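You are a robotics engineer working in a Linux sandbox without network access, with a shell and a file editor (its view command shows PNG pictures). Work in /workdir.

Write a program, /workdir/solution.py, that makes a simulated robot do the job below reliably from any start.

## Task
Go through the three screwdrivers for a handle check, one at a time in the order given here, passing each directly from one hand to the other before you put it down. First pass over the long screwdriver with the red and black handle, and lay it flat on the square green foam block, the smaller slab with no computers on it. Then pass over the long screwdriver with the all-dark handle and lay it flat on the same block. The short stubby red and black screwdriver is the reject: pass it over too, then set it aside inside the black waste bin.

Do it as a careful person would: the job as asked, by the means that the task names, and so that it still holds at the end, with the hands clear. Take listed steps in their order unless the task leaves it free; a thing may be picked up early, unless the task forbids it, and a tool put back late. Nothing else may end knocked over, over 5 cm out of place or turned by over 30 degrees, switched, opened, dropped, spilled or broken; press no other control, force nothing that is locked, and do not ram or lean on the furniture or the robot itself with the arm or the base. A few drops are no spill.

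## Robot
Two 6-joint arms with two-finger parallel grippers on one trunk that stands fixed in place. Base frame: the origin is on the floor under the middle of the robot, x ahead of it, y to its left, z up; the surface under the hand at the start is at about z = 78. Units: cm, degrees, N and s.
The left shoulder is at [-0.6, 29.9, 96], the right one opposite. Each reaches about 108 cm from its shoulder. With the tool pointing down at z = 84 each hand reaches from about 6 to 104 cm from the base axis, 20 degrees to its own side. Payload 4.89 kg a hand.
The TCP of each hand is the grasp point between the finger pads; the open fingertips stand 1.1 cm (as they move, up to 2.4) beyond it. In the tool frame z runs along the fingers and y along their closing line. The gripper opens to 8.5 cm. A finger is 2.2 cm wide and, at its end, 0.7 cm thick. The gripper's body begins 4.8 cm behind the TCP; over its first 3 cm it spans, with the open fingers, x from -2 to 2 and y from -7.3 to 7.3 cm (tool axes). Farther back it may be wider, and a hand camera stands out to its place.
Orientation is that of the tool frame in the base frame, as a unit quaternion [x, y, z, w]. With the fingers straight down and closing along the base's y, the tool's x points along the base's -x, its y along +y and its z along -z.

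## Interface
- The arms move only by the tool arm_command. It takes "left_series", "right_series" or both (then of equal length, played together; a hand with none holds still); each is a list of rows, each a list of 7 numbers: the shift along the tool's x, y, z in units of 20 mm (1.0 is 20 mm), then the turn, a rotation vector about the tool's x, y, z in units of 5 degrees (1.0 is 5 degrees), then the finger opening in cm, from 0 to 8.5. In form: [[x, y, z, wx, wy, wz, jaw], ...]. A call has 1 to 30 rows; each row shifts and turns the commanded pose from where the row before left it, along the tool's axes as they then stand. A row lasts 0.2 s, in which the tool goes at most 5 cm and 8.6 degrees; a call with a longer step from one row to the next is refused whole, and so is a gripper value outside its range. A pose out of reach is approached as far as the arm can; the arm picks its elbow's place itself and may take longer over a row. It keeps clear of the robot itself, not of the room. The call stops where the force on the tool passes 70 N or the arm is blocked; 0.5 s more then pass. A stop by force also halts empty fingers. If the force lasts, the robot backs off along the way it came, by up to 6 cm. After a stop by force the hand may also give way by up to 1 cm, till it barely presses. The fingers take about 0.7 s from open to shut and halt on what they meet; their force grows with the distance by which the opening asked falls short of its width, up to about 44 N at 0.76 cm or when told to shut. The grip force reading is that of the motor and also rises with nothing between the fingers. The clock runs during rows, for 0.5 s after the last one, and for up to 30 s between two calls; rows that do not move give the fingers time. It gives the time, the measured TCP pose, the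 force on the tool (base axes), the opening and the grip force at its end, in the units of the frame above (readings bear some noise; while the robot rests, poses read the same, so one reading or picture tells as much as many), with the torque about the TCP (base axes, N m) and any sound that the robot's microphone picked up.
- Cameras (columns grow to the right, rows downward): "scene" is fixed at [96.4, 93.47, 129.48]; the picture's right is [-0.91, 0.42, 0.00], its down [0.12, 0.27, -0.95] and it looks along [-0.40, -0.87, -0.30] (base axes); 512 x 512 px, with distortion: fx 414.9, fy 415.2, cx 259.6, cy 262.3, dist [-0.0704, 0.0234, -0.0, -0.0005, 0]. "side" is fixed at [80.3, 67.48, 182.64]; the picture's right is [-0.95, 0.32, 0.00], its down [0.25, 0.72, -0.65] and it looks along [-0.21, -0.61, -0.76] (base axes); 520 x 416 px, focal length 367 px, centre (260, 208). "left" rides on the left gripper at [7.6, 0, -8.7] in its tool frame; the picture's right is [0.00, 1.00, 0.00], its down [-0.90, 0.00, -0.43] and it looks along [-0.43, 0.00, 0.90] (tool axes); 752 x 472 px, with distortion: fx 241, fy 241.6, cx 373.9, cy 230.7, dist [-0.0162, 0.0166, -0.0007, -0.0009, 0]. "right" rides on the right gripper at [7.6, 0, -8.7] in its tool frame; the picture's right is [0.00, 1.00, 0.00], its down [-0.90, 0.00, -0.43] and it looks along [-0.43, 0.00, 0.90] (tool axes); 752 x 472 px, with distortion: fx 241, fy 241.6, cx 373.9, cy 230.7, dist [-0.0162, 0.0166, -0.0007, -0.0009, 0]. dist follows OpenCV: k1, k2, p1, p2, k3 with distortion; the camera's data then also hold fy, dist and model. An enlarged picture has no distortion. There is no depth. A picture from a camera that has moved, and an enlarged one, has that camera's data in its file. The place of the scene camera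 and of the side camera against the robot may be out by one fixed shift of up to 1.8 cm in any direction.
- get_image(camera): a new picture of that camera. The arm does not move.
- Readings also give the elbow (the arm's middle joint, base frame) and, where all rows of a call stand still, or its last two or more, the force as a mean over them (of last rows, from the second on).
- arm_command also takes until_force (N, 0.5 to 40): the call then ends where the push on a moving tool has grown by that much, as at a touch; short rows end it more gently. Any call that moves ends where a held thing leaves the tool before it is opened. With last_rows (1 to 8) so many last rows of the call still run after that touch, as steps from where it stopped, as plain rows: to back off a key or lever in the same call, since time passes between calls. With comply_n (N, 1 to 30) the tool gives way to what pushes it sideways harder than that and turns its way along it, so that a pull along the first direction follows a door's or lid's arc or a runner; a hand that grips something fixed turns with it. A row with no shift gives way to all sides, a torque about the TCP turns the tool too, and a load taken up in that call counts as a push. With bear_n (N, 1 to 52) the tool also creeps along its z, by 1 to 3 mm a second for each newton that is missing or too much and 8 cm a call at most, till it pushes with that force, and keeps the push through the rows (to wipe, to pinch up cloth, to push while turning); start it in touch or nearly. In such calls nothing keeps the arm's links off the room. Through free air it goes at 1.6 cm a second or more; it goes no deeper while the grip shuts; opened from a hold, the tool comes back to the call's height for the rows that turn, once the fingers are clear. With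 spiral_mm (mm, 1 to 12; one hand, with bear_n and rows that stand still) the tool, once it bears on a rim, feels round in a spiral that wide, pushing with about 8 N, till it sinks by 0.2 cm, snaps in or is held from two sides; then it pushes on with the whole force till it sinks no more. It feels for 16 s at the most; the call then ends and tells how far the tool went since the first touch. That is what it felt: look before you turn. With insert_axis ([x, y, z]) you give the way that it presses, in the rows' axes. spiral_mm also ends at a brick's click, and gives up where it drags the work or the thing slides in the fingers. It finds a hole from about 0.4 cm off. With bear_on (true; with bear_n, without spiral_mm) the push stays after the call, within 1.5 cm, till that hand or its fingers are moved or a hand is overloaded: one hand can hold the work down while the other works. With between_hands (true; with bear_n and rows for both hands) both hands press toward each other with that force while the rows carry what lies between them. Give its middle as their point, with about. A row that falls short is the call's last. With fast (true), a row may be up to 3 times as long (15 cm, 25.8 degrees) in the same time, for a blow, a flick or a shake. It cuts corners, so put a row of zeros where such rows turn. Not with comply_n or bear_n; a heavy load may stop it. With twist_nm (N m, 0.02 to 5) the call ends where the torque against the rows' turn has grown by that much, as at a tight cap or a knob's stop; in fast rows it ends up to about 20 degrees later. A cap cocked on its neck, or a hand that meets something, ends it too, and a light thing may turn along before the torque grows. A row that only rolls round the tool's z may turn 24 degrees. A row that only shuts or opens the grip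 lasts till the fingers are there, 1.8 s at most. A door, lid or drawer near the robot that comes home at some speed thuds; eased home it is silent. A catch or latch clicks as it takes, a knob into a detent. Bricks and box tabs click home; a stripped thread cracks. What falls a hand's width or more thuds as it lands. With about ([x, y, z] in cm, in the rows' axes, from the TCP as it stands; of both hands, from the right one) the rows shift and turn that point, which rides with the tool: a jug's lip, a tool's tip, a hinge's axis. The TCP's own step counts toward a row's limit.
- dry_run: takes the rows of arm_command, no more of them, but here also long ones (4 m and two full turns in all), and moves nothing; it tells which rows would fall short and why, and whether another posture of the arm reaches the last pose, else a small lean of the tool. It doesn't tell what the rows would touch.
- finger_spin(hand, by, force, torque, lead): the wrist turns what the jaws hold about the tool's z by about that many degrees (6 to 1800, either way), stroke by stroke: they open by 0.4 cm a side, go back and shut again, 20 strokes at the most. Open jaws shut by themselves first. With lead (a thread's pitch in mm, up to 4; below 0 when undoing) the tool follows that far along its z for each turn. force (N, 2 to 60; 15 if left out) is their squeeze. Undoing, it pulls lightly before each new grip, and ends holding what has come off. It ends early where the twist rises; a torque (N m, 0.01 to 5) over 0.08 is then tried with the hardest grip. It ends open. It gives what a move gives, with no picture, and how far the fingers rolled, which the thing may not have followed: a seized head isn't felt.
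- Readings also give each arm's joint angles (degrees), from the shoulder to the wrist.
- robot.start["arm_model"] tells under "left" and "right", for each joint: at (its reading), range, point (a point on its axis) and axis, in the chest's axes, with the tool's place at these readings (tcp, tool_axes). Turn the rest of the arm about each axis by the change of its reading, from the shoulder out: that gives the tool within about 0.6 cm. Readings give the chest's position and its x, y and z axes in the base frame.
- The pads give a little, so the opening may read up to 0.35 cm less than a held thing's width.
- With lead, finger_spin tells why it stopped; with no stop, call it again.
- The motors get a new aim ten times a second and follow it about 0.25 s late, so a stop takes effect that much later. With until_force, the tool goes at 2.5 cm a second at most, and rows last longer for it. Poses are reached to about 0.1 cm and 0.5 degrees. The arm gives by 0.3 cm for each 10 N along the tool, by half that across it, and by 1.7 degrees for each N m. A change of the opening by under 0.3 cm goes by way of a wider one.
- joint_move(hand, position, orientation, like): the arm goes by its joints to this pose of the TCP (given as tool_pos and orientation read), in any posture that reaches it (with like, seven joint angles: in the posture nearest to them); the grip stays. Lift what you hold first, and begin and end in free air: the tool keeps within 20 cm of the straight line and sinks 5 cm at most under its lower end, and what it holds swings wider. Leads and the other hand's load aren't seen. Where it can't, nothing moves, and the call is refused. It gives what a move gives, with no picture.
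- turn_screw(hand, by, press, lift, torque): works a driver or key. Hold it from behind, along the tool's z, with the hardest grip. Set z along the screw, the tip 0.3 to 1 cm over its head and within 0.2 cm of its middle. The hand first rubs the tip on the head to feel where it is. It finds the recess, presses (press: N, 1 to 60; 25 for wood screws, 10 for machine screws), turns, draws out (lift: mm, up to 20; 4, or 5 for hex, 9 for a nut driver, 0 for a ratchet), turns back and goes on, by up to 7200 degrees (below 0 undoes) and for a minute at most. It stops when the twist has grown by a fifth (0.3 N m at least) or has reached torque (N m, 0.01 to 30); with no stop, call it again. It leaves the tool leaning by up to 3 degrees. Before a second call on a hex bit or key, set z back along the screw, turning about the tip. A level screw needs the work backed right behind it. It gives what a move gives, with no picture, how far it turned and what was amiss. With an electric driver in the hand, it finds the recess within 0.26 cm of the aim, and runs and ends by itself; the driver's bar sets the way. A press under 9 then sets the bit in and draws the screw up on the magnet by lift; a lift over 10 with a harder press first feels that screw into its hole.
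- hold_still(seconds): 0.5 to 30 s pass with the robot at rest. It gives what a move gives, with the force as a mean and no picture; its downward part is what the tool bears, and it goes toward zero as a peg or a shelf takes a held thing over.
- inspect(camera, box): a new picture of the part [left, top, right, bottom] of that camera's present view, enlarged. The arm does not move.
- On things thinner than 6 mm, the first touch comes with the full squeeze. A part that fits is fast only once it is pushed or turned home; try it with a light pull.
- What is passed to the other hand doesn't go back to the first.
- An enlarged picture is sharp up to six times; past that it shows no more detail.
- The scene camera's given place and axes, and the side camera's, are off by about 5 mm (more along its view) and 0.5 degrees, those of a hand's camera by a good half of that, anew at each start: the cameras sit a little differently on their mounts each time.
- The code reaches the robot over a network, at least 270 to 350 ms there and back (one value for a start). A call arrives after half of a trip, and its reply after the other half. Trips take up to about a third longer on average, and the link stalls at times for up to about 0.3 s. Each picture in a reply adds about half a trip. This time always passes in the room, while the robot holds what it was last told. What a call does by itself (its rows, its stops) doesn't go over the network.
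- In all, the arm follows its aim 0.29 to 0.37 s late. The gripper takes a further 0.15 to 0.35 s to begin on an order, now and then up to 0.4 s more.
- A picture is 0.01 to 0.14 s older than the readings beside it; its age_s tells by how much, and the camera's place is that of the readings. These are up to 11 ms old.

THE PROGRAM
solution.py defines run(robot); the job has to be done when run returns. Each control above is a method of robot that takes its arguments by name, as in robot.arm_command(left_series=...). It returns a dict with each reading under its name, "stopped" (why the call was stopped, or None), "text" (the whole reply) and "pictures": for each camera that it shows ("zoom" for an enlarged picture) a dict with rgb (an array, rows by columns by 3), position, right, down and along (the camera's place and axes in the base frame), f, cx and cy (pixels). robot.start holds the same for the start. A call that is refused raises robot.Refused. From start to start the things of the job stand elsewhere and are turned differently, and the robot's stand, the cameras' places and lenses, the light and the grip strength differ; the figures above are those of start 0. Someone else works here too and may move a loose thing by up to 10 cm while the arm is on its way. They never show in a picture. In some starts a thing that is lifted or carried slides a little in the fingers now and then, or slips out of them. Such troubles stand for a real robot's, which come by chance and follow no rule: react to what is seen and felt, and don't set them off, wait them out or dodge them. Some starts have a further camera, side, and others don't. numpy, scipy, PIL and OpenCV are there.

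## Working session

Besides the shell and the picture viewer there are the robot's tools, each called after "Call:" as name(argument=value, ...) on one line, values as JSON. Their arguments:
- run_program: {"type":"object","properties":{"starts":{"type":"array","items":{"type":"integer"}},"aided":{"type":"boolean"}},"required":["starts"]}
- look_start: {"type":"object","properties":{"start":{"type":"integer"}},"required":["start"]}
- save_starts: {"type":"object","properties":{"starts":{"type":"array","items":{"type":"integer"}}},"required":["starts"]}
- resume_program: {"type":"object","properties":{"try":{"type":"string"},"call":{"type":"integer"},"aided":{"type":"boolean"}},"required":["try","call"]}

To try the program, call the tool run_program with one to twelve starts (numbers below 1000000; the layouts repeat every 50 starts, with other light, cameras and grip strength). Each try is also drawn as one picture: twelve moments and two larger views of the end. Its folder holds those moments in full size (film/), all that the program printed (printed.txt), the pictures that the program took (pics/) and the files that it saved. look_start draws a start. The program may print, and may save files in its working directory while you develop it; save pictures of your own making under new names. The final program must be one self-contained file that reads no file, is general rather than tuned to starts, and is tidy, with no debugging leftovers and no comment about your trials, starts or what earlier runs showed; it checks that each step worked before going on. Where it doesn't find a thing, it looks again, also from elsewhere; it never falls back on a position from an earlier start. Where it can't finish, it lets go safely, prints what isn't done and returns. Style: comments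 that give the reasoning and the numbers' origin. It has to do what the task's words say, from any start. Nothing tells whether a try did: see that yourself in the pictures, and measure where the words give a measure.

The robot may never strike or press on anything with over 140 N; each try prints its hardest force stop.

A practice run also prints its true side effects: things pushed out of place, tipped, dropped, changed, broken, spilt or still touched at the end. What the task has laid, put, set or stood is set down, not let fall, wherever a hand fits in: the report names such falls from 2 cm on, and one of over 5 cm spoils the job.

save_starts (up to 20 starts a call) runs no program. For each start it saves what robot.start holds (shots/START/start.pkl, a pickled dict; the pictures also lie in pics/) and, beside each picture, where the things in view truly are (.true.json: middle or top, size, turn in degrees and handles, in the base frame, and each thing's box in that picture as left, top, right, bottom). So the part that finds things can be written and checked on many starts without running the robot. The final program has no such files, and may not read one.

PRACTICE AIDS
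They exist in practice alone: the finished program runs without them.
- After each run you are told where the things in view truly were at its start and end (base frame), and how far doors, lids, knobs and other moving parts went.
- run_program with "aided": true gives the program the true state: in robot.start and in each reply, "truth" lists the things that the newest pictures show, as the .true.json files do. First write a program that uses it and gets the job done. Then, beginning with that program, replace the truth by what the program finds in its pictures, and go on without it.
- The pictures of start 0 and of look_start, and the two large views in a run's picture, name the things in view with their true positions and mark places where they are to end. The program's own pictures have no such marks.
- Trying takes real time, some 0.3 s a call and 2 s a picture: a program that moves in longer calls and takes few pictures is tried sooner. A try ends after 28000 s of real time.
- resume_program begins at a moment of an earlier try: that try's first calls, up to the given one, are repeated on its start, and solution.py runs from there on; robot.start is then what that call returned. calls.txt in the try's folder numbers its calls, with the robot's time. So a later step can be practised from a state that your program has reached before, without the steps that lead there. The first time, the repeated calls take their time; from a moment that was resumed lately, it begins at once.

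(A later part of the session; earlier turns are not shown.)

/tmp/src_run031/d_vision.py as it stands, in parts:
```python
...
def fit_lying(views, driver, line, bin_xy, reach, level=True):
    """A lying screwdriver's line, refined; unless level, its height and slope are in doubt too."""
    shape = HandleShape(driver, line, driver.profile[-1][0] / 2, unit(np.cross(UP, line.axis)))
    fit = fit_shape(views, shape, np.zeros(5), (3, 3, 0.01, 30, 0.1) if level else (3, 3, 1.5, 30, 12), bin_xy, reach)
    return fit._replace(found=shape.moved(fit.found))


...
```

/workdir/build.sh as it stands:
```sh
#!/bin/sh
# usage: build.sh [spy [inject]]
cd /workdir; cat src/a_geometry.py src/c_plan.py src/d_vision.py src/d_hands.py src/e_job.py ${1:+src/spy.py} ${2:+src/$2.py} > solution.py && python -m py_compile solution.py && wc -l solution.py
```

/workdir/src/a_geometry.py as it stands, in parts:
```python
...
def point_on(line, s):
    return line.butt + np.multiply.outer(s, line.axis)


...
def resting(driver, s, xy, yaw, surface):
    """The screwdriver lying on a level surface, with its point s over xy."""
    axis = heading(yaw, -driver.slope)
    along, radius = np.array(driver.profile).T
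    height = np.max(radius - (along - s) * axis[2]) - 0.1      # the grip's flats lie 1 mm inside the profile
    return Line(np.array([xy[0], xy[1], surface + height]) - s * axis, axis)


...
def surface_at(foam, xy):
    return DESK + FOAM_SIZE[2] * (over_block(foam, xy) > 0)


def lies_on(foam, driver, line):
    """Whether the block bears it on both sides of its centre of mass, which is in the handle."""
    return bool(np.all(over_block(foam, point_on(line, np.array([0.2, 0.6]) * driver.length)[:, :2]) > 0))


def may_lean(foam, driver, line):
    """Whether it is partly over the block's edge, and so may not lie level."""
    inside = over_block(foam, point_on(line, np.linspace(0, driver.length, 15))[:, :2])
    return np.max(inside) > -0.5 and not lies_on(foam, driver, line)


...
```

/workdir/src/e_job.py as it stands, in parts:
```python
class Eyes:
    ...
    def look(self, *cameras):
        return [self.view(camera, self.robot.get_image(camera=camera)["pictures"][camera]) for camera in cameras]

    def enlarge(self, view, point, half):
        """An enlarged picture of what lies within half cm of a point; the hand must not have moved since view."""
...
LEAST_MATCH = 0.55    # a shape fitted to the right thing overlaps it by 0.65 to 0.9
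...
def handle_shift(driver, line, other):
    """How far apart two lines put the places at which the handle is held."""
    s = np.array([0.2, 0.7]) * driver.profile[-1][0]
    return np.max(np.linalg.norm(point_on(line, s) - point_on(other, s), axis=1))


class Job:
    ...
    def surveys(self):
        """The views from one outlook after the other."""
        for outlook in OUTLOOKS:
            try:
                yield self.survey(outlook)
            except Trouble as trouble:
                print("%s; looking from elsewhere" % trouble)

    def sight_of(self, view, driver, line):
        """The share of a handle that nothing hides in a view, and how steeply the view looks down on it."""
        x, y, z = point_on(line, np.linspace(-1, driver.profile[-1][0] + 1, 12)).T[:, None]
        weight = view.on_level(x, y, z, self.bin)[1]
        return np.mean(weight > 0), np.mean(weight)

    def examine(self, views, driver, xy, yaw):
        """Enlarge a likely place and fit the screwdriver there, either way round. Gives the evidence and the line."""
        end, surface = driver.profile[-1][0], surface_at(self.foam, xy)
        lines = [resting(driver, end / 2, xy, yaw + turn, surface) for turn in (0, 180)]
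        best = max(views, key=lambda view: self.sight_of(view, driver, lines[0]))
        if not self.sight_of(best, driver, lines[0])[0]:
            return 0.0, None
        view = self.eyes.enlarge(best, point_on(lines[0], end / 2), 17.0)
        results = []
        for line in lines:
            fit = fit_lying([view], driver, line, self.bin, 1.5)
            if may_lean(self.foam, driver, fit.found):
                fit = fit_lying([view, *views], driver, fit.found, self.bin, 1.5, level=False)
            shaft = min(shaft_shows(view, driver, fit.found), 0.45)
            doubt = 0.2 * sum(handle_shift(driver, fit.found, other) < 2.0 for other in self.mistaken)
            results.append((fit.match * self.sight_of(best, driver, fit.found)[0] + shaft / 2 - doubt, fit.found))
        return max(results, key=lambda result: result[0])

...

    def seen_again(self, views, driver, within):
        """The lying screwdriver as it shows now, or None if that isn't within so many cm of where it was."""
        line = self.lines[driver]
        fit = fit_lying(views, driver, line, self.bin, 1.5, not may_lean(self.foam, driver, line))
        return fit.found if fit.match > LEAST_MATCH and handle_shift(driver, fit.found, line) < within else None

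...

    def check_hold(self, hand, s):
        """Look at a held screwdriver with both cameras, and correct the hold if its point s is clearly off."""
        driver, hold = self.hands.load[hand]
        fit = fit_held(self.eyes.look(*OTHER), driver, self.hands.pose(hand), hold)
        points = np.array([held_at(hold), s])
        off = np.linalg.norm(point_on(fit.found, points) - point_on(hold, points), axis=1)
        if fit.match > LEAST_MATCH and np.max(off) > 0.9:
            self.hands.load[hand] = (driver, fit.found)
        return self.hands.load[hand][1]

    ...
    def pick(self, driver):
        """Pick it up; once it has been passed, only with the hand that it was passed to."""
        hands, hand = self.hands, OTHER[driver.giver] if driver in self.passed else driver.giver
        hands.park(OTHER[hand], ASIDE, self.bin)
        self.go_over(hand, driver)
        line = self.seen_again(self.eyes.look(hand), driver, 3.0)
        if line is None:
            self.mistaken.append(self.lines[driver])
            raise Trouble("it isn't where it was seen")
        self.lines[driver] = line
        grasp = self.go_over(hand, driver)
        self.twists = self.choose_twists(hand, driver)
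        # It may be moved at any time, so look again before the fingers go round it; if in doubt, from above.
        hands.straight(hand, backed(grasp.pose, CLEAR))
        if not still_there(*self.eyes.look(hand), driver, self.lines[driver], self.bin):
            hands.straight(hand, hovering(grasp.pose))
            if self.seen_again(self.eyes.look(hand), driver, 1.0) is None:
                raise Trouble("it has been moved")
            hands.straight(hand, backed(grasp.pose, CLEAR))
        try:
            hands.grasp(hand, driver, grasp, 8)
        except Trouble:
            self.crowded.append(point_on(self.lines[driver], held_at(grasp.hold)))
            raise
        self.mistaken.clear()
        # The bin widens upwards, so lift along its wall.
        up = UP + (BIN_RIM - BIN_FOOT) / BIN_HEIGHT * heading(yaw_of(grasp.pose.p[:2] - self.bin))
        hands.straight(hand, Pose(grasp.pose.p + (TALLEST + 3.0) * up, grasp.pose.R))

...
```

```bash
cd /workdir && cat src/a_geometry.py src/d_hands.py src/spy.py; cat dev/events.sh; ls runs | tail -30
```

```text
"""Handle check of three screwdrivers with two arms.

Each screwdriver in turn is found with the hand cameras, picked up by the hand
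on its side, passed to the other hand low over the desk, and lowered until it
is felt to touch: the long ones onto the foam block, the stubby onto the floor
of the bin. It counts as done once it is seen in its place. After any trouble,
such as a slip or a thing that has been moved, the job goes on from what the
hands hold and the cameras see.
"""

import functools
import itertools
from collections import namedtuple

import cv2
import numpy as np
from scipy.optimize import least_squares
from scipy.spatial.transform import Rotation, Slerp

UP = np.array([0.0, 0.0, 1.0])
OTHER = {"left": "right", "right": "left"}
SIDE = {"left": 1.0, "right": -1.0}      # sign of y on that hand's side

# ---------------------------------------------------------------------------
# The things of the job. Lengths are in cm, angles in degrees throughout.
# ---------------------------------------------------------------------------

DESK = 78.0                              # height of the desk top, as given
FOAM_SIZE = (17.5, 14.7, 2.5)            # measured in rectified pictures
BIN_FOOT, BIN_RIM, BIN_HEIGHT = 9.6, 12.0, 27.0   # outer radii and height, likewise

# A screwdriver is a solid of revolution; s runs along its axis from the butt.
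#   profile: (s, radius) of the handle
#   grip:    the dark stretch of s between a red butt and a red collar, if it has them
#   slope:   how far the tip hangs when it lies on a level surface
#   rear, front: the s at which the two hands hold it in the pass
Driver = namedtuple("Driver", "name length profile grip slope rear front giver")

RED = Driver("long red and black screwdriver", 21.2,
             ((0, 0.8), (0.5, 1.55), (1.2, 1.7), (5.8, 1.63), (8.3, 1.25), (9.7, 1.38), (10.4, 1.35), (10.7, 0.8)),
             (1.7, 8.05), 4.0, 2.2, 6.6, "left")
DARK = Driver("long dark screwdriver", 20.4,
              ((0, 0.7), (0.5, 1.35), (1.2, 1.6), (5.6, 1.62), (8.2, 1.22), (9.7, 1.3), (10.5, 0.85)),
              None, 4.0, 2.2, 6.6, "right")
STUBBY = Driver("stubby screwdriver", 9.4,
                ((0, 0.9), (0.4, 1.7), (0.9, 1.76), (2.8, 1.72), (4.1, 1.35), (5.0, 1.55), (5.35, 1.15)),
                (0.95, 3.95), 9.0, 2.2, 8.3, "left")
SHAFT_RADIUS = 0.3

Pose = namedtuple("Pose", "p R")         # TCP, and the tool's axes as columns
Line = namedtuple("Line", "butt axis")   # a screwdriver, in the base frame or (a hold) in the tool's
Foam = namedtuple("Foam", "xy yaw")      # the block's middle, and the heading of its longer side
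# How a hand takes a screwdriver: at s, leaning towards the tip by lean (below 0:
# towards the butt), with its camera on the tip's side (1) or the butt's (-1).
Grip = namedtuple("Grip", "s lean camera")


def unit(v):
    return np.asarray(v, float) / np.linalg.norm(v)


def turned(v, axis, angle):
    """v turned about the unit vector axis (Rodrigues' formula)."""
    c, s = np.cos(np.radians(angle)), np.sin(np.radians(angle))
    return v * c + np.cross(axis, v) * s + axis * (axis @ v) * (1 - c)


def heading(yaw, rise=0.0):
    yaw, rise = np.radians(yaw), np.radians(rise)
    return np.array([np.cos(yaw) * np.cos(rise), np.sin(yaw) * np.cos(rise), np.sin(rise)])


def yaw_of(v):
    return np.degrees(np.arctan2(v[1], v[0]))


def point_on(line, s):
    return line.butt + np.multiply.outer(s, line.axis)


def radius_at(driver, s):
    return np.interp(s, *zip(*driver.profile), right=SHAFT_RADIUS)


def resting(driver, s, xy, yaw, surface):
    """The screwdriver lying on a level surface, with its point s over xy."""
    axis = heading(yaw, -driver.slope)
    along, radius = np.array(driver.profile).T
    height = np.max(radius - (along - s) * axis[2]) - 0.1      # the grip's flats lie 1 mm inside the profile
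    return Line(np.array([xy[0], xy[1], surface + height]) - s * axis, axis)


def over_block(foam, xy):
    """How far points lie inside the block's outline; below 0 outside it."""
    axes = np.c_[heading(foam.yaw), heading(foam.yaw + 90)][:2]
    return np.min(np.array(FOAM_SIZE[:2]) / 2 - np.abs((xy - foam.xy) @ axes), axis=-1)


def surface_at(foam, xy):
    return DESK + FOAM_SIZE[2] * (over_block(foam, xy) > 0)


def lies_on(foam, driver, line):
    """Whether the block bears it on both sides of its centre of mass, which is in the handle."""
    return bool(np.all(over_block(foam, point_on(line, np.array([0.2, 0.6]) * driver.length)[:, :2]) > 0))


def may_lean(foam, driver, line):
    """Whether it is partly over the block's edge, and so may not lie level."""
    inside = over_block(foam, point_on(line, np.linspace(0, driver.length, 15))[:, :2])
    return np.max(inside) > -0.5 and not lies_on(foam, driver, line)


def hold_of(grip, depth):
    """The screwdriver in the tool frame, with the point grip.s lying depth beyond the TCP."""
    axis = np.array([grip.camera * np.cos(np.radians(grip.lean)), 0.0, -np.sin(np.radians(grip.lean))])
    return Line(np.array([0.0, 0.0, depth]) - grip.s * axis, axis)


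def in_base(pose, hold):
    return Line(pose.p + pose.R @ hold.butt, pose.R @ hold.axis)


def in_tool(pose, line):
    return Line(pose.R.T @ (line.butt - pose.p), pose.R.T @ line.axis)


def between_pads(hold):
    """A hold brought into the plane between the pads, as shutting them does."""
    return Line(hold.butt * [1, 0, 1], unit(hold.axis * [1, 0, 1]))


def tool_pose(hold, line, roll):
    """The tool pose that brings a hold onto a line: from above, rolled about the line by roll."""
    y = turned(unit(np.cross(line.axis, UP)), line.axis, roll) * np.sign(hold.axis[0])
    closing = np.array([0.0, 1.0, 0.0])
    R = np.c_[line.axis, y, np.cross(line.axis, y)] @ np.array([hold.axis, closing, np.cross(hold.axis, closing)])
    return Pose(line.butt - R @ hold.butt, R)


def backed(pose, by):
    return Pose(pose.p - by * pose.R[:, 2], pose.R)


def raised(pose, by):
    return Pose(pose.p + by * UP, pose.R)


# ---------------------------------------------------------------------------
# The arms: posture and bulk. The controller doesn't keep the links off the
# room, and the wrist is level with the bin's rim when the fingers are at the
# desk, so every pose and path is checked against this model first.
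# ---------------------------------------------------------------------------

# From robot.start["arm_model"], for the left arm; the right is its mirror image.
SHOULDER = np.array([6.0, 42.0, 96.0])
UPPER_ARM, FOREARM, WRIST_ASIDE, WRIST_AHEAD, TOOL_LENGTH = 42.5, 39.2, 13.4, 10.0, 24.2
LINK_RADIUS = 4.2                        # measured 3.8 to 4.0 in a picture from the other hand

Posture = namedtuple("Posture", "elbow wrist1 wrist2 wrist3 slack spin")


def posture(hand, pose):
    """Where the joints stand for a tool pose, elbow up, or None if that is out of reach.

    slack is the reach in hand (cm); spin is the last joint's angle.
    """
    mirror = np.array([1.0, SIDE[hand], 1.0])
    x, z = pose.R[:, 0] * mirror, pose.R[:, 2] * mirror
    wrist3 = pose.p * mirror - TOOL_LENGTH * z
    out = wrist3 - SHOULDER
    span = np.hypot(out[0], out[1])
    if span < 25:                        # folded up against its own shoulder
        return None
    ahead = heading(yaw_of(out) + np.degrees(np.arcsin(WRIST_ASIDE / span)))
    aside = np.cross(UP, ahead)
    if abs(z @ aside) > 0.9:             # within 25 degrees of the wrist's singular line
        return None
    bend = unit(np.cross(z, aside))
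    wrist2 = wrist3 - WRIST_AHEAD * bend
    wrist1 = wrist2 + WRIST_ASIDE * aside
    reach = np.linalg.norm(wrist1 - SHOULDER)
    slack = UPPER_ARM + FOREARM - reach
    if slack < -2 or reach < 20:
        return None
    lift = np.degrees(np.arccos(min(1, (UPPER_ARM ** 2 + reach ** 2 - FOREARM ** 2) / (2 * UPPER_ARM * reach))))
    elbow = SHOULDER + UPPER_ARM * turned((wrist1 - SHOULDER) / reach, aside, -lift)
    spin = np.degrees(np.arctan2(np.cross(bend, x) @ z, -bend @ x))
    return Posture(elbow * mirror, wrist1 * mirror, wrist2 * mirror, wrist3 * mirror, slack, spin)


def fingertip(opening):
    """How far the tips stand beyond the TCP: 2.4 shut, 1.1 open, on the arc of a 5.7 cm link."""
    return 2.42 - 5.7 + np.sqrt(5.7 ** 2 - (opening / 2 - 0.57) ** 2)


def lowest_fingertip(pose, opening):
    """Height of the lowest corner of the fingers, which are 2.2 wide and 0.7 thick."""
    x, y, z = pose.R[2]
    return pose.p[2] + z * fingertip(opening) - 1.1 * abs(x) - (opening / 2 + 0.7) * abs(y)


def hand_balls(opening):
    """The hand as balls (x, y, z, radius) in the tool frame; the first four are the finger pads."""
    half = opening / 2
    balls = [(0, k * (half + 0.4), fingertip(opening) - back, 1.2) for k in (-1, 1) for back in (1.0, 2.8)]
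    balls += [(0, k * (half + 1.6), -3.6, 2.1) for k in (-1, 1)]           # finger links
    balls += [(0, k * 5.0, -7.2, 2.3) for k in (-1, 1)]                    # knuckles
    balls += [(8.3, 0, -9.8, 2.2), (5.3, 0, -11.5, 1.2), (-3.8, 0, -10, 2.8)]   # camera, its stalk, plug
    balls += [(0, 0, -8, 3.3)] + [(0, 0, z, LINK_RADIUS) for z in np.arange(-12.5, -28, -2.5)]
    return np.array(balls, float)


def arm_balls(hand, pose, opening):
    """Hand, wrist and forearm as balls in the base frame, or None if the pose is out of reach."""
    joints = posture(hand, pose)
    if joints is None or abs(joints.spin) > 173:       # the last joint ends at 175
        return None
    balls = hand_balls(opening)
    balls[:, :3] = pose.p + balls[:, :3] @ pose.R.T
    # The housings stand about 2 cm out past their joints.
    links = [np.linspace(joints.wrist3, joints.wrist2 + 0.15 * (joints.wrist2 - joints.wrist3), 6),
             np.linspace(joints.wrist2, joints.wrist1 + 0.15 * (joints.wrist1 - joints.wrist2), 7),
             np.linspace(joints.wrist1, joints.elbow, 12)]
    centres = np.vstack(links)
    return np.vstack([balls, np.c_[centres, np.full(len(centres), LINK_RADIUS)]])


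def driver_balls(driver, line):
    s = np.arange(1.0, driver.length + 0.5, 1.5)
    return np.c_[point_on(line, s), radius_at(driver, s)]


def gap_between(a, b):
    return np.min(np.linalg.norm(a[:, None, :3] - b[None, :, :3], axis=2) - a[:, None, 3] - b[None, :, 3])


def gap_to_bin(balls, centre):
    """Least distance to the bin's wall, from inside or outside; the wall counts as 0.8 thick."""
    foot, wall = np.array([BIN_FOOT - 0.2, DESK]), np.array([BIN_RIM - BIN_FOOT - 0.2, BIN_HEIGHT])
    section = np.c_[np.linalg.norm(balls[:, :2] - centre, axis=1), balls[:, 2]] - foot
    nearest = np.outer(np.clip(section @ wall / (wall @ wall), 0, 1), wall)
    return np.min(np.linalg.norm(section - nearest, axis=1) - balls[:, 3]) - 0.4


# ---------------------------------------------------------------------------
# Moving the hands
# ---------------------------------------------------------------------------

class Trouble(Exception):
    """A step didn't work; the job goes on from what can then be seen."""


class Hands:
    """Turns poses into rows for arm_command, and keeps the newest readings and what each hand holds."""

    def __init__(self, robot):
        self.robot = robot
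        self.readings = robot.start
        self.jaw = {"left": OPEN, "right": OPEN}
        self.load = {"left": None, "right": None}       # (driver, hold)
        self.dropped = set()

    def pose(self, hand):
        return Pose(np.array(self.readings[hand + "_tool_pos"], float),
                    Rotation.from_quat(self.readings[hand + "_orientation"]).as_matrix())

    def width(self, hand):
        return self.readings[hand + "_width"]

    def holder(self):
        return next((hand for hand in OTHER if self.load[hand] is not None), None)

    def arm(self, hand):
        """That arm as balls; only the hand, if the arm stands outside the model's range."""
        pose = self.pose(hand)
        balls = arm_balls(hand, pose, self.width(hand))
        if balls is None:
            balls = hand_balls(self.width(hand))
            balls[:, :3] = pose.p + balls[:, :3] @ pose.R.T
        return balls

    def obstacle(self, hand):
        """That arm and its load, for the other to keep off."""
        if self.load[hand] is None:
            return self.arm(hand)
        driver, hold = self.load[hand]
        return np.vstack([self.arm(hand), driver_balls(driver, in_base(self.pose(hand), hold))])

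    def command(self, hand, rows, **options):
        rows = [[float(v) for v in row] + [float(self.jaw[hand])] for row in rows]
        self.readings = self.robot.arm_command(**{hand + "_series": rows}, **options)
        return self.readings["stopped"]

    def set_jaw(self, hand, opening):
        self.jaw[hand] = min(opening, OPEN)
        self.command(hand, [[0] * 6] * 3)
        return self.width(hand)

    def check_grip(self):
        """Fingers that were told to shut read 0 unless there is something between them."""
        for hand in OTHER:
            if self.load[hand] is not None and self.width(hand) < 0.15:
                self.dropped.add(self.load[hand][0])
                self.load[hand] = None
                raise Trouble("it slipped out of the %s hand" % hand)

    def grasp(self, hand, driver, grasp, force):
        """Feel the way in and shut the fingers; keep them shut only if they stop at about the screwdriver's width."""
        self.straight(hand, grasp.pose, 0.5, until_force=force)
        if not self.arrived(hand, grasp.pose, 0.8):
            raise Trouble("the %s hand met something" % hand)
        before = self.jaw[hand]
        thickness = 2 * np.max(radius_at(driver, held_at(grasp.hold) + np.array([-0.8, 0.8])))
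        if abs(self.set_jaw(hand, 0.0) - thickness) > max(0.3, 0.25 * thickness):
            self.set_jaw(hand, before)
            raise Trouble("the %s hand didn't get hold of it" % hand)
        self.load[hand] = (driver, grasp.hold)

    def let_go(self, hand, opening):
        self.load[hand] = None
        self.set_jaw(hand, opening)
        self.check_grip()

    def withdraw(self):
        """Draw empty hands back from whatever they are at on the desk."""
        for hand in OTHER:
            now = self.pose(hand)
            short = DESK + TALLEST + 1.0 - lowest_fingertip(now, self.width(hand))
            if self.load[hand] is None and short > 0:
                clear = backed(now, CLEAR)
                self.follow(hand, [now, clear, raised(clear, max(0, short - CLEAR / 2))], 1.5)

    def park(self, hand, place, bin_xy):
        """Go to a station; there, empty fingers open, out of the camera's way."""
        self.travel(hand, station(hand, place), bin_xy)
        if self.load[hand] is None and self.jaw[hand] < OPEN:
            self.set_jaw(hand, OPEN)

    def follow(self, hand, poses, step=3.0, **options):
        """Go along closely spaced poses, step cm a row and easing in and out. Returns why it stopped early, or None."""
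        points = np.array([pose.p for pose in poses])
        turns = Rotation.from_matrix([pose.R for pose in poses])
        # Rows needed between neighbours; a row may turn 8.6 degrees.
        needed = np.maximum(np.linalg.norm(np.diff(points, axis=0), axis=1) / step,
                            np.degrees((turns[:-1].inv() * turns[1:]).magnitude()) / 7.5)
        clock = np.r_[0, np.cumsum(needed + 1e-6)]
        between = Slerp(clock, turns)
        calls = np.linspace(0, clock[-1], 1 + int(np.ceil(clock[-1] / 26)))
        for begin, end in zip(calls, calls[1:]):
            count = int(np.ceil(end - begin)) + 3
            pace = np.minimum(3, np.minimum(np.arange(count, 0, -1), np.arange(1, count + 1)))
            times = np.clip(begin + (end - begin) * np.cumsum(pace) / pace.sum(), 0, clock[-1])
            rows, (p, R) = [], self.pose(hand)
            for t, next_R in zip(times, between(times).as_matrix()):
                next_p = np.array([np.interp(t, clock, points[:, k]) for k in range(3)])
                shift, turn = R.T @ (next_p - p), Rotation.from_matrix(R.T @ next_R).as_rotvec(degrees=True)
                rows.append([*(shift / 2), *(turn / 5)])     # a row's units are 2 cm and 5 degrees
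                p, R = next_p, next_R
            stopped = self.command(hand, rows, **options)
            if stopped and self.holder() is not None:
                self.command(hand, [[0] * 6] * 3)        # time for emptied fingers to shut
            self.check_grip()
            if stopped:
                return stopped
        return None

    def straight(self, hand, goal, step=2.0, **options):
        return self.follow(hand, [self.pose(hand), goal], step, **options)

    def arrived(self, hand, goal, within=0.6):
        now = self.pose(hand)
        return (np.linalg.norm(now.p - goal.p) < within
                and Rotation.from_matrix(now.R.T @ goal.R).magnitude() < np.radians(3))

    def travel(self, hand, goal, bin_xy):
        """Through free air to a pose, round the bin and the other arm."""
        for _ in range(3):
            if self.arrived(hand, goal, 0.4):
                return
            legs = plan_route(hand, self.pose(hand), goal, max(self.jaw[hand], self.width(hand)), bin_xy,
                              self.load[hand], self.obstacle(OTHER[hand]))
            if legs is None:
                raise Trouble("no clear way for the %s arm" % hand)
            for leg in legs:
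                if self.follow(hand, leg, 3.0 if self.load[hand] else 4.0):
                    break
        if not self.arrived(hand, goal, 1.0):
            raise Trouble("the %s arm didn't get where it was sent" % hand)

import json, time, builtins, pickle, traceback
_out=open('out.txt','w')
def print(*a): builtins.print(*a,file=_out,flush=True)
KEY={RED.name:'flat',DARK.name:'cross',STUBBY.name:'stubby'}
np.set_printoptions(precision=2,suppress=True,linewidth=200)
class Spy:
    def __init__(s,robot): s.r=robot; s.start=robot.start; s.Refused=robot.Refused; s.last=robot.start; s.T={}; s.log=[]; s.tag=''; s.n=0; s.trace=[]; s.note(robot.start)
    def note(s,r):
        for o in r.get('truth') or []:
            k=o['name'].split()[0]
            if o['name'] in ('foam block','waste bin') or o['name'].endswith(' screwdriver'):
                job=getattr(s,'_job',None) if '_job' in s.__dict__ else None
                held=job and job.hands.holder() and KEY[job.hands.load[job.hands.holder()][0].name]==k
                if k in s.T and not held and np.linalg.norm(np.subtract(o['centre'],s.T[k]['centre']))>1.0: print('   ~ moved',s.n,s.tag,k,s.T[k]['centre'],s.T[k]['yaw'],'->',o['centre'],o['yaw'],o['tilt'])
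                s.T[k]=o
    def __getattr__(s,n):
        def f(**kw):
            r=getattr(s.r,n)(**kw); s.n+=1
            if r.get('pictures'):
                s.note(r)
                pic=dict(list(r['pictures'].values())[0])
                s.log.append(dict(tag=s.tag,n=s.n,call=n,kw=kw,pic=pic,truth=r.get('truth'),T=dict(s.T),load=[(h,KEY[l[0].name],tuple(l[1])) for h,l in s._job.hands.load.items() if l],readings={k:v for k,v in s.last.items() if k not in ('pictures','text','truth')}))
            else:
                s.last=r
                s.note(r); s.trace.append(dict(n=s.n,tag=s.tag,T=dict(s.T),seen=[o['name'] for o in r.get('truth') or []],load=[(h,KEY[l[0].name],tuple(l[1])) for h,l in s._job.hands.load.items() if l],readings={k:v for k,v in r.items() if k not in ('pictures','text','truth')}))
                if r['stopped']: print('   !',s.n,r['clock'],s.tag,r['stopped'][:70],r['left_width'],r['right_width'],r['left_tool_pos'],r['right_tool_pos'])
            return r
        return f
def _true(spy,d):
    o=spy.T.get(KEY[d.name])
    if o is None: return None
    c=np.array(o['centre']); h=np.array(o['handles'][0])
    if o['tilt']==0 and c[2]<82.2 and (c[2]<79.7 or c[2]>81.9): return resting(d,d.length/2,c[:2],o['yaw'],DESK if c[2]<80.5 else DESK+2.5)
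    a=unit(c-h); a=heading(o['yaw'],np.degrees(np.arcsin(a[2])))
    side=unit(np.cross(a,UP)); a=turned(a,side,-d.slope*np.cos(np.radians(o['tilt'])))
    return Line(h-a*(d.length/2-np.linalg.norm(c-h)),a)
def _err(a,b,s=3):
    if b is None: return ''
    d=point_on(a,s)-point_on(b,s); return np.array([d@b.axis,d@unit(np.cross(UP,b.axis)),d[2],(yaw_of(a.axis)-yaw_of(b.axis)+180)%360-180,np.degrees(np.arcsin(a.axis[2])-np.arcsin(b.axis[2]))]).round(1)
_run=run
def run(robot):
    spy=Spy(robot); G=globals(); last={}
    def wrap(owner,name,after=None,tag=False):
        f=owner[name] if isinstance(owner,dict) else getattr(owner,name)
        def g(*a,**k):
            old=spy.tag
            if tag: spy.tag=(old+'/' if old else '')+name+''.join(' '+KEY[x.name] for x in a if isinstance(x,Driver) and not old)
            try:
                r=f(*a,**k)
                if after: after(r,*a,**k)
                return r
            finally: spy.tag=old
        owner.__setitem__(name,g) if isinstance(owner,dict) else setattr(owner,name,g)
    wrap(Job,'__init__',lambda r,job,rb: spy.__dict__.update(_job=job))
    wrap(G,'fit_lying',lambda r,v,d,*a,**k: print('    fit',spy.n,spy.tag,'m%.2f'%r.match,'c%.2f'%r.cover,_err(r.found,_true(spy,d))) if 'examine' not in spy.tag else last.setdefault('m',[]).append(round(r.match,2)))
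    wrap(G,'hole_angle',lambda r,v,d,l: print('hole',r,'tilt',spy.T[KEY[d.name]]['tilt']))
    wrap(G,'still_there',lambda r,*a: r or print('doubt',spy.n,spy.tag))
    wrap(G,'fit_block',lambda r,*a: 'survey' in spy.tag or print('    block',spy.n,'m%.2f'%r.match,r.found.xy-spy._job.foam.xy,'%.1f'%(r.found.yaw-spy._job.foam.yaw)))
    wrap(G,'shaft_shows',lambda r,*a: last.setdefault('s',[]).append(round(float(r),2)))
    wrap(Job,'examine',lambda r,job,v,d,*a: print('    cand',spy.n,KEY[d.name],'e%.2f'%r[0],*last.pop('m',[]),'sh',*last.pop('s',[]),r[1] and _err(r[1],_true(spy,d))),True)
    wrap(G,'fit_held',lambda r,v,d,P,hold: print('    held',spy.n,spy.tag,'m%.2f'%r.match,'fit',_err(in_base(P,r.found),_true(spy,d),held_at(hold)),'plan',_err(in_base(P,hold),_true(spy,d),held_at(hold))))
    wrap(Job,'locate_bin',lambda r,job,v: print('    bin',spy.n,job.bin-np.array(spy.T['waste']['centre'][:2]) if 'waste' in spy.T else job.bin))
    wrap(Job,'locate_block',lambda r,job,v: print('    foam',spy.n,spy.tag,*((job.foam.xy-np.array(spy.T['foam']['centre'][:2]),'%.1f'%((job.foam.yaw-spy.T['foam']['yaw']-76.7+90)%180-90)) if 'foam' in spy.T else job.foam)))
    wrap(Hands,'grasp',lambda r,H,h,d,g,f: print('    took',spy.n,h,H.width(h),'s %.1f'%held_at(g.hold),'axis',g.hold.axis))
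    wrap(Hands,'let_go',lambda r,H,h,o: print('    letgo',spy.n,h,H.pose(h).p))
    for n in('find','pick','pass_over','lay','put_in_bin','shows_in_bin','shows_on_block','finish','set_down','seen_again','check_hold','survey'): wrap(Job,n,None,True)
    try: _run(spy)
    except Exception: print(traceback.format_exc()); raise
    finally:
        print('end',spy.last['clock'],{k:(o['centre'],o['yaw'],o['tilt']) for k,o in spy.T.items()})
        pickle.dump(spy.log,open('log.pkl','wb')); pickle.dump(spy.trace,open('trace.pkl','wb'))
#!/bin/bash
for f in "$@"; do echo "$(basename $f): $(grep -v '^    \|^end\|^All three\|the force on the tool changed\|~ moved.*put_in_bin stubby\|held thing left' $f/out.txt | sed 's/; the comm.*\[\(.*\)\] \[\(.*\)/ [\1] [\2/; s/stopped in row//; s/long red and black screwdriver/RED/; s/long dark screwdriver/DARK/; s/stubby screwdriver/STUBBY/; s/it slipped out of the/slip/; s/ *~ moved \([0-9]*\) .* \(flat\|cross\|stubby\|foam\|waste\) \[.*->/ ~\1 \2/' | cut -c1-130 | tr '\n' '|')"; done
029_start40
029_start41
029_start42
029_start43
029_start44
029_start45
029_start46
029_start47
029_start48
029_start49
030_start147
030_start149
030_start181
030_start198
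030_start201
030_start208
030_start219
030_start49
031_start349
031_start391
031_start442
031_start494
031_start546
031_start603
031_start657
031_start712
031_start773
031_start828
031_start883
031_start936
```

```bash
cd /workdir && cat src/c_plan.py
```

```text
# ---------------------------------------------------------------------------
# Planning: of many candidate poses, take the cheapest that is in reach and clear.
# ---------------------------------------------------------------------------

OPEN = 8.5
PLAY = 0.9            # room on each side between an opened finger and the handle
AMPLE = 4.0           # a gap this wide needs no more care
LEAST_GAP = 0.8       # with the padding in the balls, this covers the error in the bin's place
LEAST_SLACK = 0.8     # of reach; the arm's model is good to about 0.6
CLUTTER = 3.0         # chargers and plugs near the screwdrivers are about this tall
TALLEST = 6.5         # a screwdriver on the block, or the power strip on the big slab
CLEAR = 4.0           # drawn back by this much, the fingertips are off a handle
HOVER = 13.0          # from here the camera sees a whole screwdriver
OVER_FOAM = 7.0
STAND_OFF = 9.0       # the taking hand waits this far back
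TWIST = 110.0         # the stubby is too short for two hands in line: they meet at this angle round it
# Held in one of these ways, the stubby hangs well below the fingers, and reaches the bin's floor.
BY_THE_SHAFT, BY_THE_BUTT = Grip(STUBBY.front, 55.0, -1), Grip(STUBBY.rear, -55.0, 1)
# (x, y, z, turn) for the left hand, mirrored for the right; all well above the bin's rim.
ASIDE = (46.0, 44.0, 120.0, -25)                # out of the other arm's way
OUTLOOKS = ((52.0, 22.0, 122.0, 0), ASIDE, (44.0, 16.0, 116.0, 15), (68.0, 24.0, 122.0, 0))

Grasp = namedtuple("Grasp", "pose hold")
Pass = namedtuple("Pass", "giver taker")


def wide_for(driver, s):
    """The opening that goes round the screwdriver at s with some play."""
    return 2 * np.max(radius_at(driver, s + np.array([-1.1, 0, 1.1]))) + 2 * PLAY


def held_at(hold):
    """The s that lies between the pads."""
    return (np.array([0, 0, 1.0]) - hold.butt) @ hold.axis


def station(hand, place):
    """The pose at one of the OUTLOOKS, or ASIDE: fingers nearly down, camera on the robot's side."""
    x, y, z, turn = place
    ahead, down = heading(turn * SIDE[hand]), heading(turn * SIDE[hand], -80)
    back = unit(np.cross(down, np.cross(down, ahead)))
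    return Pose(np.array([x, y * SIDE[hand], z]), np.c_[back, np.cross(down, back), down])


def way_between(hand, start, goal):
    """Poses 1 cm or 2 degrees apart on the straight way, or None if the arm can't follow it.

    The hand swings about the vertical, so that what it holds stays level, and
    the way round that doesn't take the last joint past its end.
    """
    change = Rotation.from_matrix(goal.R @ start.R.T)
    _, _, z, w = change.as_quat()
    least = (2 * np.degrees(np.arctan2(z, w)) + 180) % 360 - 180
    for swing in (least, least - np.copysign(360, least)):
        tip = (Rotation.from_rotvec(-swing * UP, degrees=True) * change).as_rotvec(degrees=True)
        steps = 1 + int(max(np.linalg.norm(goal.p - start.p), np.linalg.norm(tip) / 2, abs(swing) / 2))
        t = np.linspace(0, 1, steps + 1)[:, None]
        turns = Rotation.from_rotvec(t * swing * UP, degrees=True) * Rotation.from_rotvec(t * tip, degrees=True)
        poses = [Pose(p, R) for p, R in zip(start.p + t * (goal.p - start.p), turns.as_matrix() @ start.R)]
        joints = [posture(hand, pose) for pose in poses[::3] + [goal]]
        if (all(joints) and np.max(np.abs(np.diff([j.spin for j in joints]))) < 90
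                and min(j.slack for j in joints) > min(LEAST_SLACK, joints[0].slack) - 0.2):
            return poses
    return None


def gap_at(hand, pose, opening, bin_xy, load=None, other=None):
    """Least gap from the arm and its load (driver, hold) to the bin, the desk's clutter and the other arm."""
    balls = arm_balls(hand, pose, opening)
    if balls is None:
        return -np.inf
    gap = np.min(balls[6:, 2] - balls[6:, 3]) - DESK - CLUTTER + AMPLE / 2
    if load is not None:
        balls = np.vstack([balls, driver_balls(load[0], in_base(pose, load[1]))])
    if bin_xy is not None:
        gap = min(gap, gap_to_bin(balls, bin_xy))
    if other is not None:
        gap = min(gap, gap_between(balls, other))
    return gap


def cost_of(hand, poses, opening, bin_xy, load=None):
    """What speaks against a run of poses: narrow gaps, a stretched arm, the last joint near its end."""
    gap = np.inf
    for pose in poses:
        gap = min(gap, gap_at(hand, pose, opening, bin_xy, load))
        if gap < LEAST_GAP:
            return np.inf
    joints = [posture(hand, pose) for pose in poses]
    slack, spin = min(j.slack for j in joints), max(abs(j.spin) for j in joints)
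    if slack < LEAST_SLACK or spin > 168:
        return np.inf
    return max(0, AMPLE - gap) ** 2 + 0.5 * max(0, 3 - slack) ** 2 + 0.1 * max(0, spin - 150)


def cheapest(options):
    """options: (cost known beforehand, function that gives the further cost and the plan)."""
    best, plan = np.inf, None
    for cost, work_out in sorted(options, key=lambda option: option[0]):
        if cost >= best:
            break
        more, candidate = work_out()
        if cost + more < best:
            best, plan = cost + more, candidate
    return best, plan


def plan_route(hand, start, goal, opening, bin_xy, load, other):
    """Legs from start to goal: straight if that is clear, else by way of points as little higher and nearer as will do.

    A low way over the desk keeps a fall short, should the load slip.
    """
    def gap(pose):
        lowest = lowest_fingertip(pose, opening)
        if load is not None:
            balls = driver_balls(load[0], in_base(pose, load[1]))
            lowest = min(lowest, np.min(balls[:, 2] - balls[:, 3]))
        return min(gap_at(hand, pose, opening, bin_xy, load, other), lowest - DESK - TALLEST + AMPLE / 2)

    def via(pose, height, pull):
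        home = SHOULDER * [1, SIDE[hand], 1] - pose.p
        return Pose(pose.p + pull * heading(yaw_of(home)) + max(0, height - pose.p[2]) * UP, pose.R)

    def routes():
        yield []
        yield [Pose(goal.p, start.R)]
        yield [Pose(start.p, goal.R)]
        for rise, pull in sorted(itertools.product((0, 6, 12, 20, 28, 36), (0, 6, 12)),
                                 key=lambda detour: detour[0] + 2.5 * detour[1])[1:]:
            height = min(min(start.p[2], goal.p[2]) + rise, 126.0)
            first, last = via(start, height, pull), via(goal, height, pull)
            yield from ([first], [last], [first, last], [first, Pose(last.p, first.R)])

    if gap_at(hand, goal, opening, bin_xy, load) < 0:
        return None
    wanted = min(AMPLE - 1, gap(start), gap(goal)) - 0.3
    best, widest = None, min(LEAST_GAP, wanted) - 0.1
    for route in routes():
        route = [start, *route, goal]
        legs = [way_between(hand, a, b) for a, b in zip(route, route[1:])]
        if any(leg is None for leg in legs):
            continue
        poses = [pose for leg in legs for pose in leg]
        if all(gap(pose) > widest for pose in poses[::11]):
            least = min(gap(pose) for pose in poses[::2])
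            if least > widest:
                best, widest = legs, least
            if least >= wanted:
                break
    return best


def hovering(pose):
    """Where the hand comes from and goes to: back along the fingers till they are clear, then up."""
    return raised(backed(pose, CLEAR), HOVER - CLEAR)


def grasp_on(driver, line, grip, roll, spare):
    """The grasp of a lying screwdriver, as deep as leaves the fingertips spare above what it lies on."""
    pose = tool_pose(hold_of(grip, 0.0), line, roll)
    surface = point_on(line, grip.s)[2] - point_on(resting(driver, grip.s, (0, 0), 0, 0.0), grip.s)[2]
    openings = (wide_for(driver, grip.s), 2 * radius_at(driver, grip.s))
    short = surface + spare - min(lowest_fingertip(pose, opening) for opening in openings)
    depth = max(0.9, short / -pose.R[2, 2])
    return Grasp(backed(pose, depth), hold_of(grip, depth))


def finger_room(pose, opening, foam, neighbour):
    """How far the outsides of the fingers stay off the block's side, and off a screwdriver on the block."""
    outside = opening / 2 + 1.3          # a finger is this thick, level with the block's top
    corners = itertools.product((-1.1, 1.1), (-outside, outside), fingertip(opening) - np.arange(2))
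    points = pose.p + np.array(list(corners)) @ pose.R.T
    room = np.min(np.maximum(-over_block(foam, points[:, :2]), points[:, 2] - (DESK + FOAM_SIZE[2] - 1.0)))
    if neighbour is not None:
        room = min(room, gap_between(np.c_[points, np.zeros(len(points))], neighbour))
    return room


def plan_pick(hand, driver, line, grip, foam, bin_xy, neighbour):
    """Cost and grasp for one grip: square from above, or rolled or off centre if only that makes room."""
    opening = wide_for(driver, grip.s)

    def work_out(roll, aside):
        (p, R), hold = grasp_on(driver, line, grip, roll, 0.25)
        pose = Pose(p + aside * R[:, 1], R)
        cost = cost_of(hand, [pose, backed(pose, CLEAR), hovering(pose)], opening, bin_xy)
        return cost + 15 * max(0, 1 - finger_room(pose, opening, foam, neighbour)) ** 2, Grasp(pose, hold)

    return cheapest([((roll / 3) ** 2 + 6 * abs(aside), functools.partial(work_out, roll, aside))
                     for roll in (0, -4, 4, -8, 8, -12, 12, -17, 17) for aside in (0, -0.55, 0.55)])


def pass_poses(giver, first, second, twist, point, turn):
    """Both hands' poses round a point: they form an upright V, each leaning to its own side.

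    twist is the angle between them about the screwdriver; turn swings the V about the vertical.
    """
    line = Line(-held_at(second) * heading(0), heading(0))
    poses = [tool_pose(first, line, 0.0), tool_pose(second, line, twist)]
    z_giver, z_taker = (pose.R[:, 2] for pose in poses)
    down, apart, aside = unit(z_giver + z_taker), unit(z_taker - z_giver), heading(90 * SIDE[giver] + turn)
    R = np.c_[-UP, aside, np.cross(-UP, aside)] @ np.array([down, apart, np.cross(down, apart)])
    return Pass(*(Pose(point + R @ pose.p, R @ pose.R) for pose in poses))


@functools.lru_cache(maxsize=None)
def hands_fit(first, second, twist):
    """Whether two grips leave room between the hands; the plugs and cameras come closest."""
    hands = []
    for pose in pass_poses("left", hold_of(first, 1.3), hold_of(second, 1.3), twist, np.zeros(3), 0):
        hands.append(hand_balls(5.0)[4:])
        hands[-1][:, :3] = pose.p + hands[-1][:, :3] @ pose.R.T
    return gap_between(*hands) > 2.0


def plan_pass(giver, driver, first, second, twists, line, foam, bin_xy):
    """Where to pass: low, beside the block and well in from the desk's edge, so that a slip does no harm.

    twists: (cost, twist) to choose from.
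    """
    taker = OTHER[giver]
    near_x = np.clip(point_on(line, driver.rear)[0], 56.0, 62.0)

    def work_out(ahead, y, height, turn, twist):
        poses = pass_poses(giver, first, second, twist, np.array([near_x + ahead, y, DESK + height]), turn)
        load = driver_balls(driver, in_base(poses.giver, first))
        if np.min(load[:, 2] - load[:, 3]) < DESK + TALLEST + 1.5:
            return np.inf, None
        cost = (cost_of(giver, [poses.giver, backed(poses.giver, STAND_OFF)], OPEN, bin_xy, (driver, first))
                + cost_of(taker, [poses.taker, backed(poses.taker, STAND_OFF)], OPEN, bin_xy))
        if np.isfinite(cost) and gap_between(arm_balls(giver, poses.giver, 3.5)[-30:],
                                             arm_balls(taker, poses.taker, 5.5)[-30:]) < 2.0:
            cost = np.inf
        return cost, poses

    return cheapest([(cost + (ahead / 8) ** 2 + ((y - 6) / 14) ** 2 + (height - 11) / 5 + (turn / 30) ** 2
                      + 0.2 * max(0, 6 + over_block(foam, np.array([near_x + ahead, y]))),
                      functools.partial(work_out, ahead, y, height, turn, twist))
                     for ahead in (0, -5, 5) for y in (6, -2, 14, 22) for height in (11, 13, 17, 23, 32)
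                     for turn in (0, -15, 15, -30, 30, -45, 45) for cost, twist in twists])[1]


def foam_lines(driver, foam):
    """Places on the block as (cost, line): 3.4 to either side of its middle, best along its long side.

    The screwdrivers are longer than the block; they are shifted towards the
    tip, by 1 cm along its long side and 2 cm along its short one, so that the
    handle, which bears the weight, is well on it.
    """
    for turn, across in itertools.product(range(0, 360, 15), (-3.4, 3.4)):
        axis, crosswise = heading(foam.yaw + turn), np.sin(np.radians(turn)) ** 2
        xy = foam.xy + ((1 + crosswise) * axis + across * np.cross(UP, axis))[:2]
        askew = min(turn % 90, -turn % 90)
        cost = 1.5 * crosswise + askew / 10
        yield cost, resting(driver, driver.length / 2, xy, foam.yaw + turn, DESK + FOAM_SIZE[2])


def laying_cost(hand, driver, hold, line, bin_xy):
    pose = tool_pose(hold, line, 0.0)
    poses = [pose, raised(pose, OVER_FOAM), backed(pose, CLEAR)]
    return cost_of(hand, poses, wide_for(driver, held_at(hold)), bin_xy, (driver, hold)), pose


def placing_hold(driver, grip):
    """The hold to put it down with: on the block, the fingertips are to reach the foam just as the handle does."""
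    if driver is STUBBY:
        return hold_of(grip, 0.9)
    return grasp_on(driver, resting(driver, grip.s, (0, 0), 0, 0.0), grip, 0.0, 0.0).hold


def plan_laying(hand, driver, hold, foam, bin_xy, neighbour):
    """Cost and tool pose of the best place on the block.

    neighbour: balls of the screwdriver that lies there already. If there is
    none, the other hand must be able to reach the place that is left.
    """
    def place_left(line):
        across = unit(np.cross(UP, line.axis))[:2]
        off = point_on(line, driver.length / 2)[:2] - foam.xy
        places = [resting(DARK, DARK.length / 2, foam.xy + shift, yaw_of(line.axis) + turn, DESK + FOAM_SIZE[2])
                  for shift, turn in ((off - 2 * across * (off @ across), 0), (-off, 180))]
        follower = placing_hold(DARK, Grip(DARK.front, 26.0, 1))
        return min(20.0, *(laying_cost(OTHER[DARK.giver], DARK, follower, place, bin_xy)[0] for place in places))

    def work_out(line):
        cost, pose = laying_cost(hand, driver, hold, line, bin_xy)
        if neighbour is None and np.isfinite(cost):
            cost += place_left(line)
        return cost, pose

    options = []
    for cost, line in foam_lines(driver, foam):
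        if neighbour is not None:
            # The opened fingers need PLAY and their own 0.7 beside the handle.
            room = gap_between(driver_balls(driver, line), neighbour)
            if room < PLAY + 0.7 + 0.3:
                continue
            cost += 2 * max(0, 2.8 - room)
        options.append((cost, functools.partial(work_out, line)))
    return cheapest(options)


def grip_choices(driver, passed):
    """(cost, grip to pick it up with, grip to put it down with).

    For a long screwdriver both hands come from above, one behind the other and
    leaning apart. The giver takes the rear if it can: that leaves the taker the
    rest of the handle, should it slide. The bare shaft is the last resort, for
    when something lies against the handle.
    """
    def grips(s, leans, cost=0.0):       # the leans are from upright, as it lies
        return [(cost + (lean / 25) ** 2, Grip(s, lean - driver.slope, camera)) for lean in leans for camera in (1, -1)]

    end, apart, either_way = driver.profile[-1][0], np.array([12, 20, 28, 36, 44]), (0, -12, 12, -24, 24, -36, 36)
    shaft = grips(end + 2.0, (0, 12, 20), 12.0)      # leaning further, only a corner of the pads would reach it
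    if passed:
        choices = grips(0.5 * end, either_way) + grips(0.25 * end, either_way, 1.0) + shaft
        return [(cost, grip, grip) for cost, grip in choices]
    if driver is STUBBY:
        ways = [(grips(driver.rear, either_way), [(0, BY_THE_SHAFT)]), (shaft, [(0, BY_THE_BUTT)])]
    else:
        rear, front = grips(driver.rear, -apart), grips(driver.front, apart)
        ways = [(rear, front), (grips(driver.front, apart, 3.0), rear), (shaft, rear)]
    return [(a + b, first, second) for firsts, seconds in ways for a, first in firsts for b, second in seconds
            if hands_fit(first, second, TWIST if driver is STUBBY else 0)]


BIN_FLOOR = DESK + 0.4


def plan_binning(hand, driver, hold, bin_xy):
    """Cost and poses from over the rim down to 1 cm past touching the bin's floor, or as far as the wrist allows.

    The hand's widest part, from plug to camera, is kept centred in the bin.
    Tilting the fingers back towards the robot lifts the wrist off the rim at
    the bottom; tilting them outwards gains reach at the top.
    """
    opening = wide_for(driver, held_at(hold))
    out = yaw_of(np.append(bin_xy, 0) - SHOULDER * [1, SIDE[hand], 1])
    over_rim = BIN_HEIGHT + 3.0

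    def pose_at(height, tilt, spin):
        z = heading(out + 180, tilt - 90)
        x = turned(unit(np.cross(z, np.cross(z, heading(out)))), z, spin)
        R = np.c_[x, np.cross(z, x), z]
        centred = [2.0, 0.0, np.interp(height, (8, 22), (-10, 0))]
        pose = Pose(np.append(bin_xy, 0.0) - R @ centred, R)
        balls = driver_balls(driver, in_base(pose, hold))
        lowest = min(np.min(balls[:, 2] - balls[:, 3]), lowest_fingertip(pose, opening))
        return raised(pose, BIN_FLOOR + height - lowest)

    def work_out(low_tilt, top_tilt, spin, short):
        poses = [pose_at(height, np.interp(height, (4, over_rim), (low_tilt, top_tilt)), spin)
                 for height in np.linspace(over_rim, short, 9)]
        return cost_of(hand, poses[::-1], opening, bin_xy, (driver, hold)), poses

    return cheapest([(4 * (short + 1) + (low / 20) ** 2 + (top / 20) ** 2,
                      functools.partial(work_out, low, top, spin, short))
                     for low in (0, 6, 12, 18) for top in (0, -12, -24) for spin in range(-160, 161, 20)
                     for short in (-1, 0, 1, 2, 3, 4)])


def plan_setting_down(hand, now, driver, hold, line, foam, bin_xy):
    """A pose near now that brings a hold down, as level as the hand allows: where it lay, or before the block."""
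    def work_out(xy, turn, rise):
        axis = heading(yaw_of(line.axis) + turn, rise)
        goal = Line(np.append(xy, DESK + 2.0) - driver.rear * axis, axis)
        if np.max(over_block(foam, driver_balls(driver, goal)[:, :2])) > -3.5:
            return np.inf, None
        pose = tool_pose(hold, goal, 0.0)
        return cost_of(hand, [pose, raised(pose, TALLEST + 2.0)], OPEN, bin_xy, (driver, hold)), pose

    places = [point_on(line, driver.rear)[:2]] + [np.array([56.0, y]) for y in (-10, 0, 10, 20)]
    return cheapest([(np.linalg.norm(xy - now.p[:2]) / 8 + abs(turn) / 60 + abs(rise) / 10,
                      functools.partial(work_out, xy, turn, rise))
                     for xy in places for turn in range(-180, 180, 30) for rise in (-driver.slope, 15, 30, 45)])[1]
```

```bash
cd /workdir && python - <<'E'
p='src/e_job.py'; s=open(p).read()
old=s[s.index("    def examine(self"):s.index("        results = []\n")]
new='''    def close_up(self, views, driver, line):
        """A handle's place enlarged, from the view that shows it best; None if even there most of it is hidden."""
        best = max(views, key=lambda view: self.sight_of(view, driver, line))
        if self.sight_of(best, driver, line)[0] < 0.5:
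            return None
        return self.eyes.enlarge(best, point_on(line, driver.profile[-1][0] / 2), 17.0)

    def examine(self, views, driver, xy, yaw):
        """Fit the screwdriver at a likely place, either way round. Gives the evidence and the line."""
        surface = surface_at(self.foam, xy)
        lines = [resting(driver, driver.profile[-1][0] / 2, xy, yaw + turn, surface) for turn in (0, 180)]
        view = self.close_up(views, driver, lines[0])
        if view is None:
            return 0.0, None
'''
s=s.replace(old,new)
s=s.replace("fit.match * self.sight_of(best, driver, fit.found)[0]","fit.match * self.sight_of(view, driver, fit.found)[0]")
old=s[s.index("    def seen_again(self"):s.index("    def check_hold(self")]
new='''    def seen_again(self, view, driver, within):
        """The lying screwdriver as it shows now, or None if that isn't within so many cm of where it was."""
        line = self.lines[driver]
        fit = fit_lying([view], driver, line, self.bin, 1.5, not may_lean(self.foam, driver, line))
        return fit.found if fit.match > LEAST_MATCH and handle_shift(driver, fit.found, line) < within else None

    def shows_on_block(self, driver):
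        """Whether it lies where it was laid. That needs no search, so it is enough to see half of the handle."""
        for views in self.surveys():
            view = self.close_up(views, driver, self.lines[driver])
            line = None if view is None else self.seen_again(view, driver, 3.0)
            if line is not None and lies_on(self.foam, driver, line):
                self.lines[driver] = line
                return True
        return False

'''
s=s.replace(old,new)
s=s.replace("self.seen_again(self.eyes.look(hand), driver","self.seen_again(*self.eyes.look(hand), driver")
open(p,'w').write(s)
E
grep -n "seen_again" src/e_job.py; ./build.sh spy
```

```text
186:    def seen_again(self, view, driver, within):
196:            line = None if view is None else self.seen_again(view, driver, 3.0)
273:        line = self.seen_again(*self.eyes.look(hand), driver, 3.0)
284:            if self.seen_again(*self.eyes.look(hand), driver, 1.0) is None:
1675 solution.py
```

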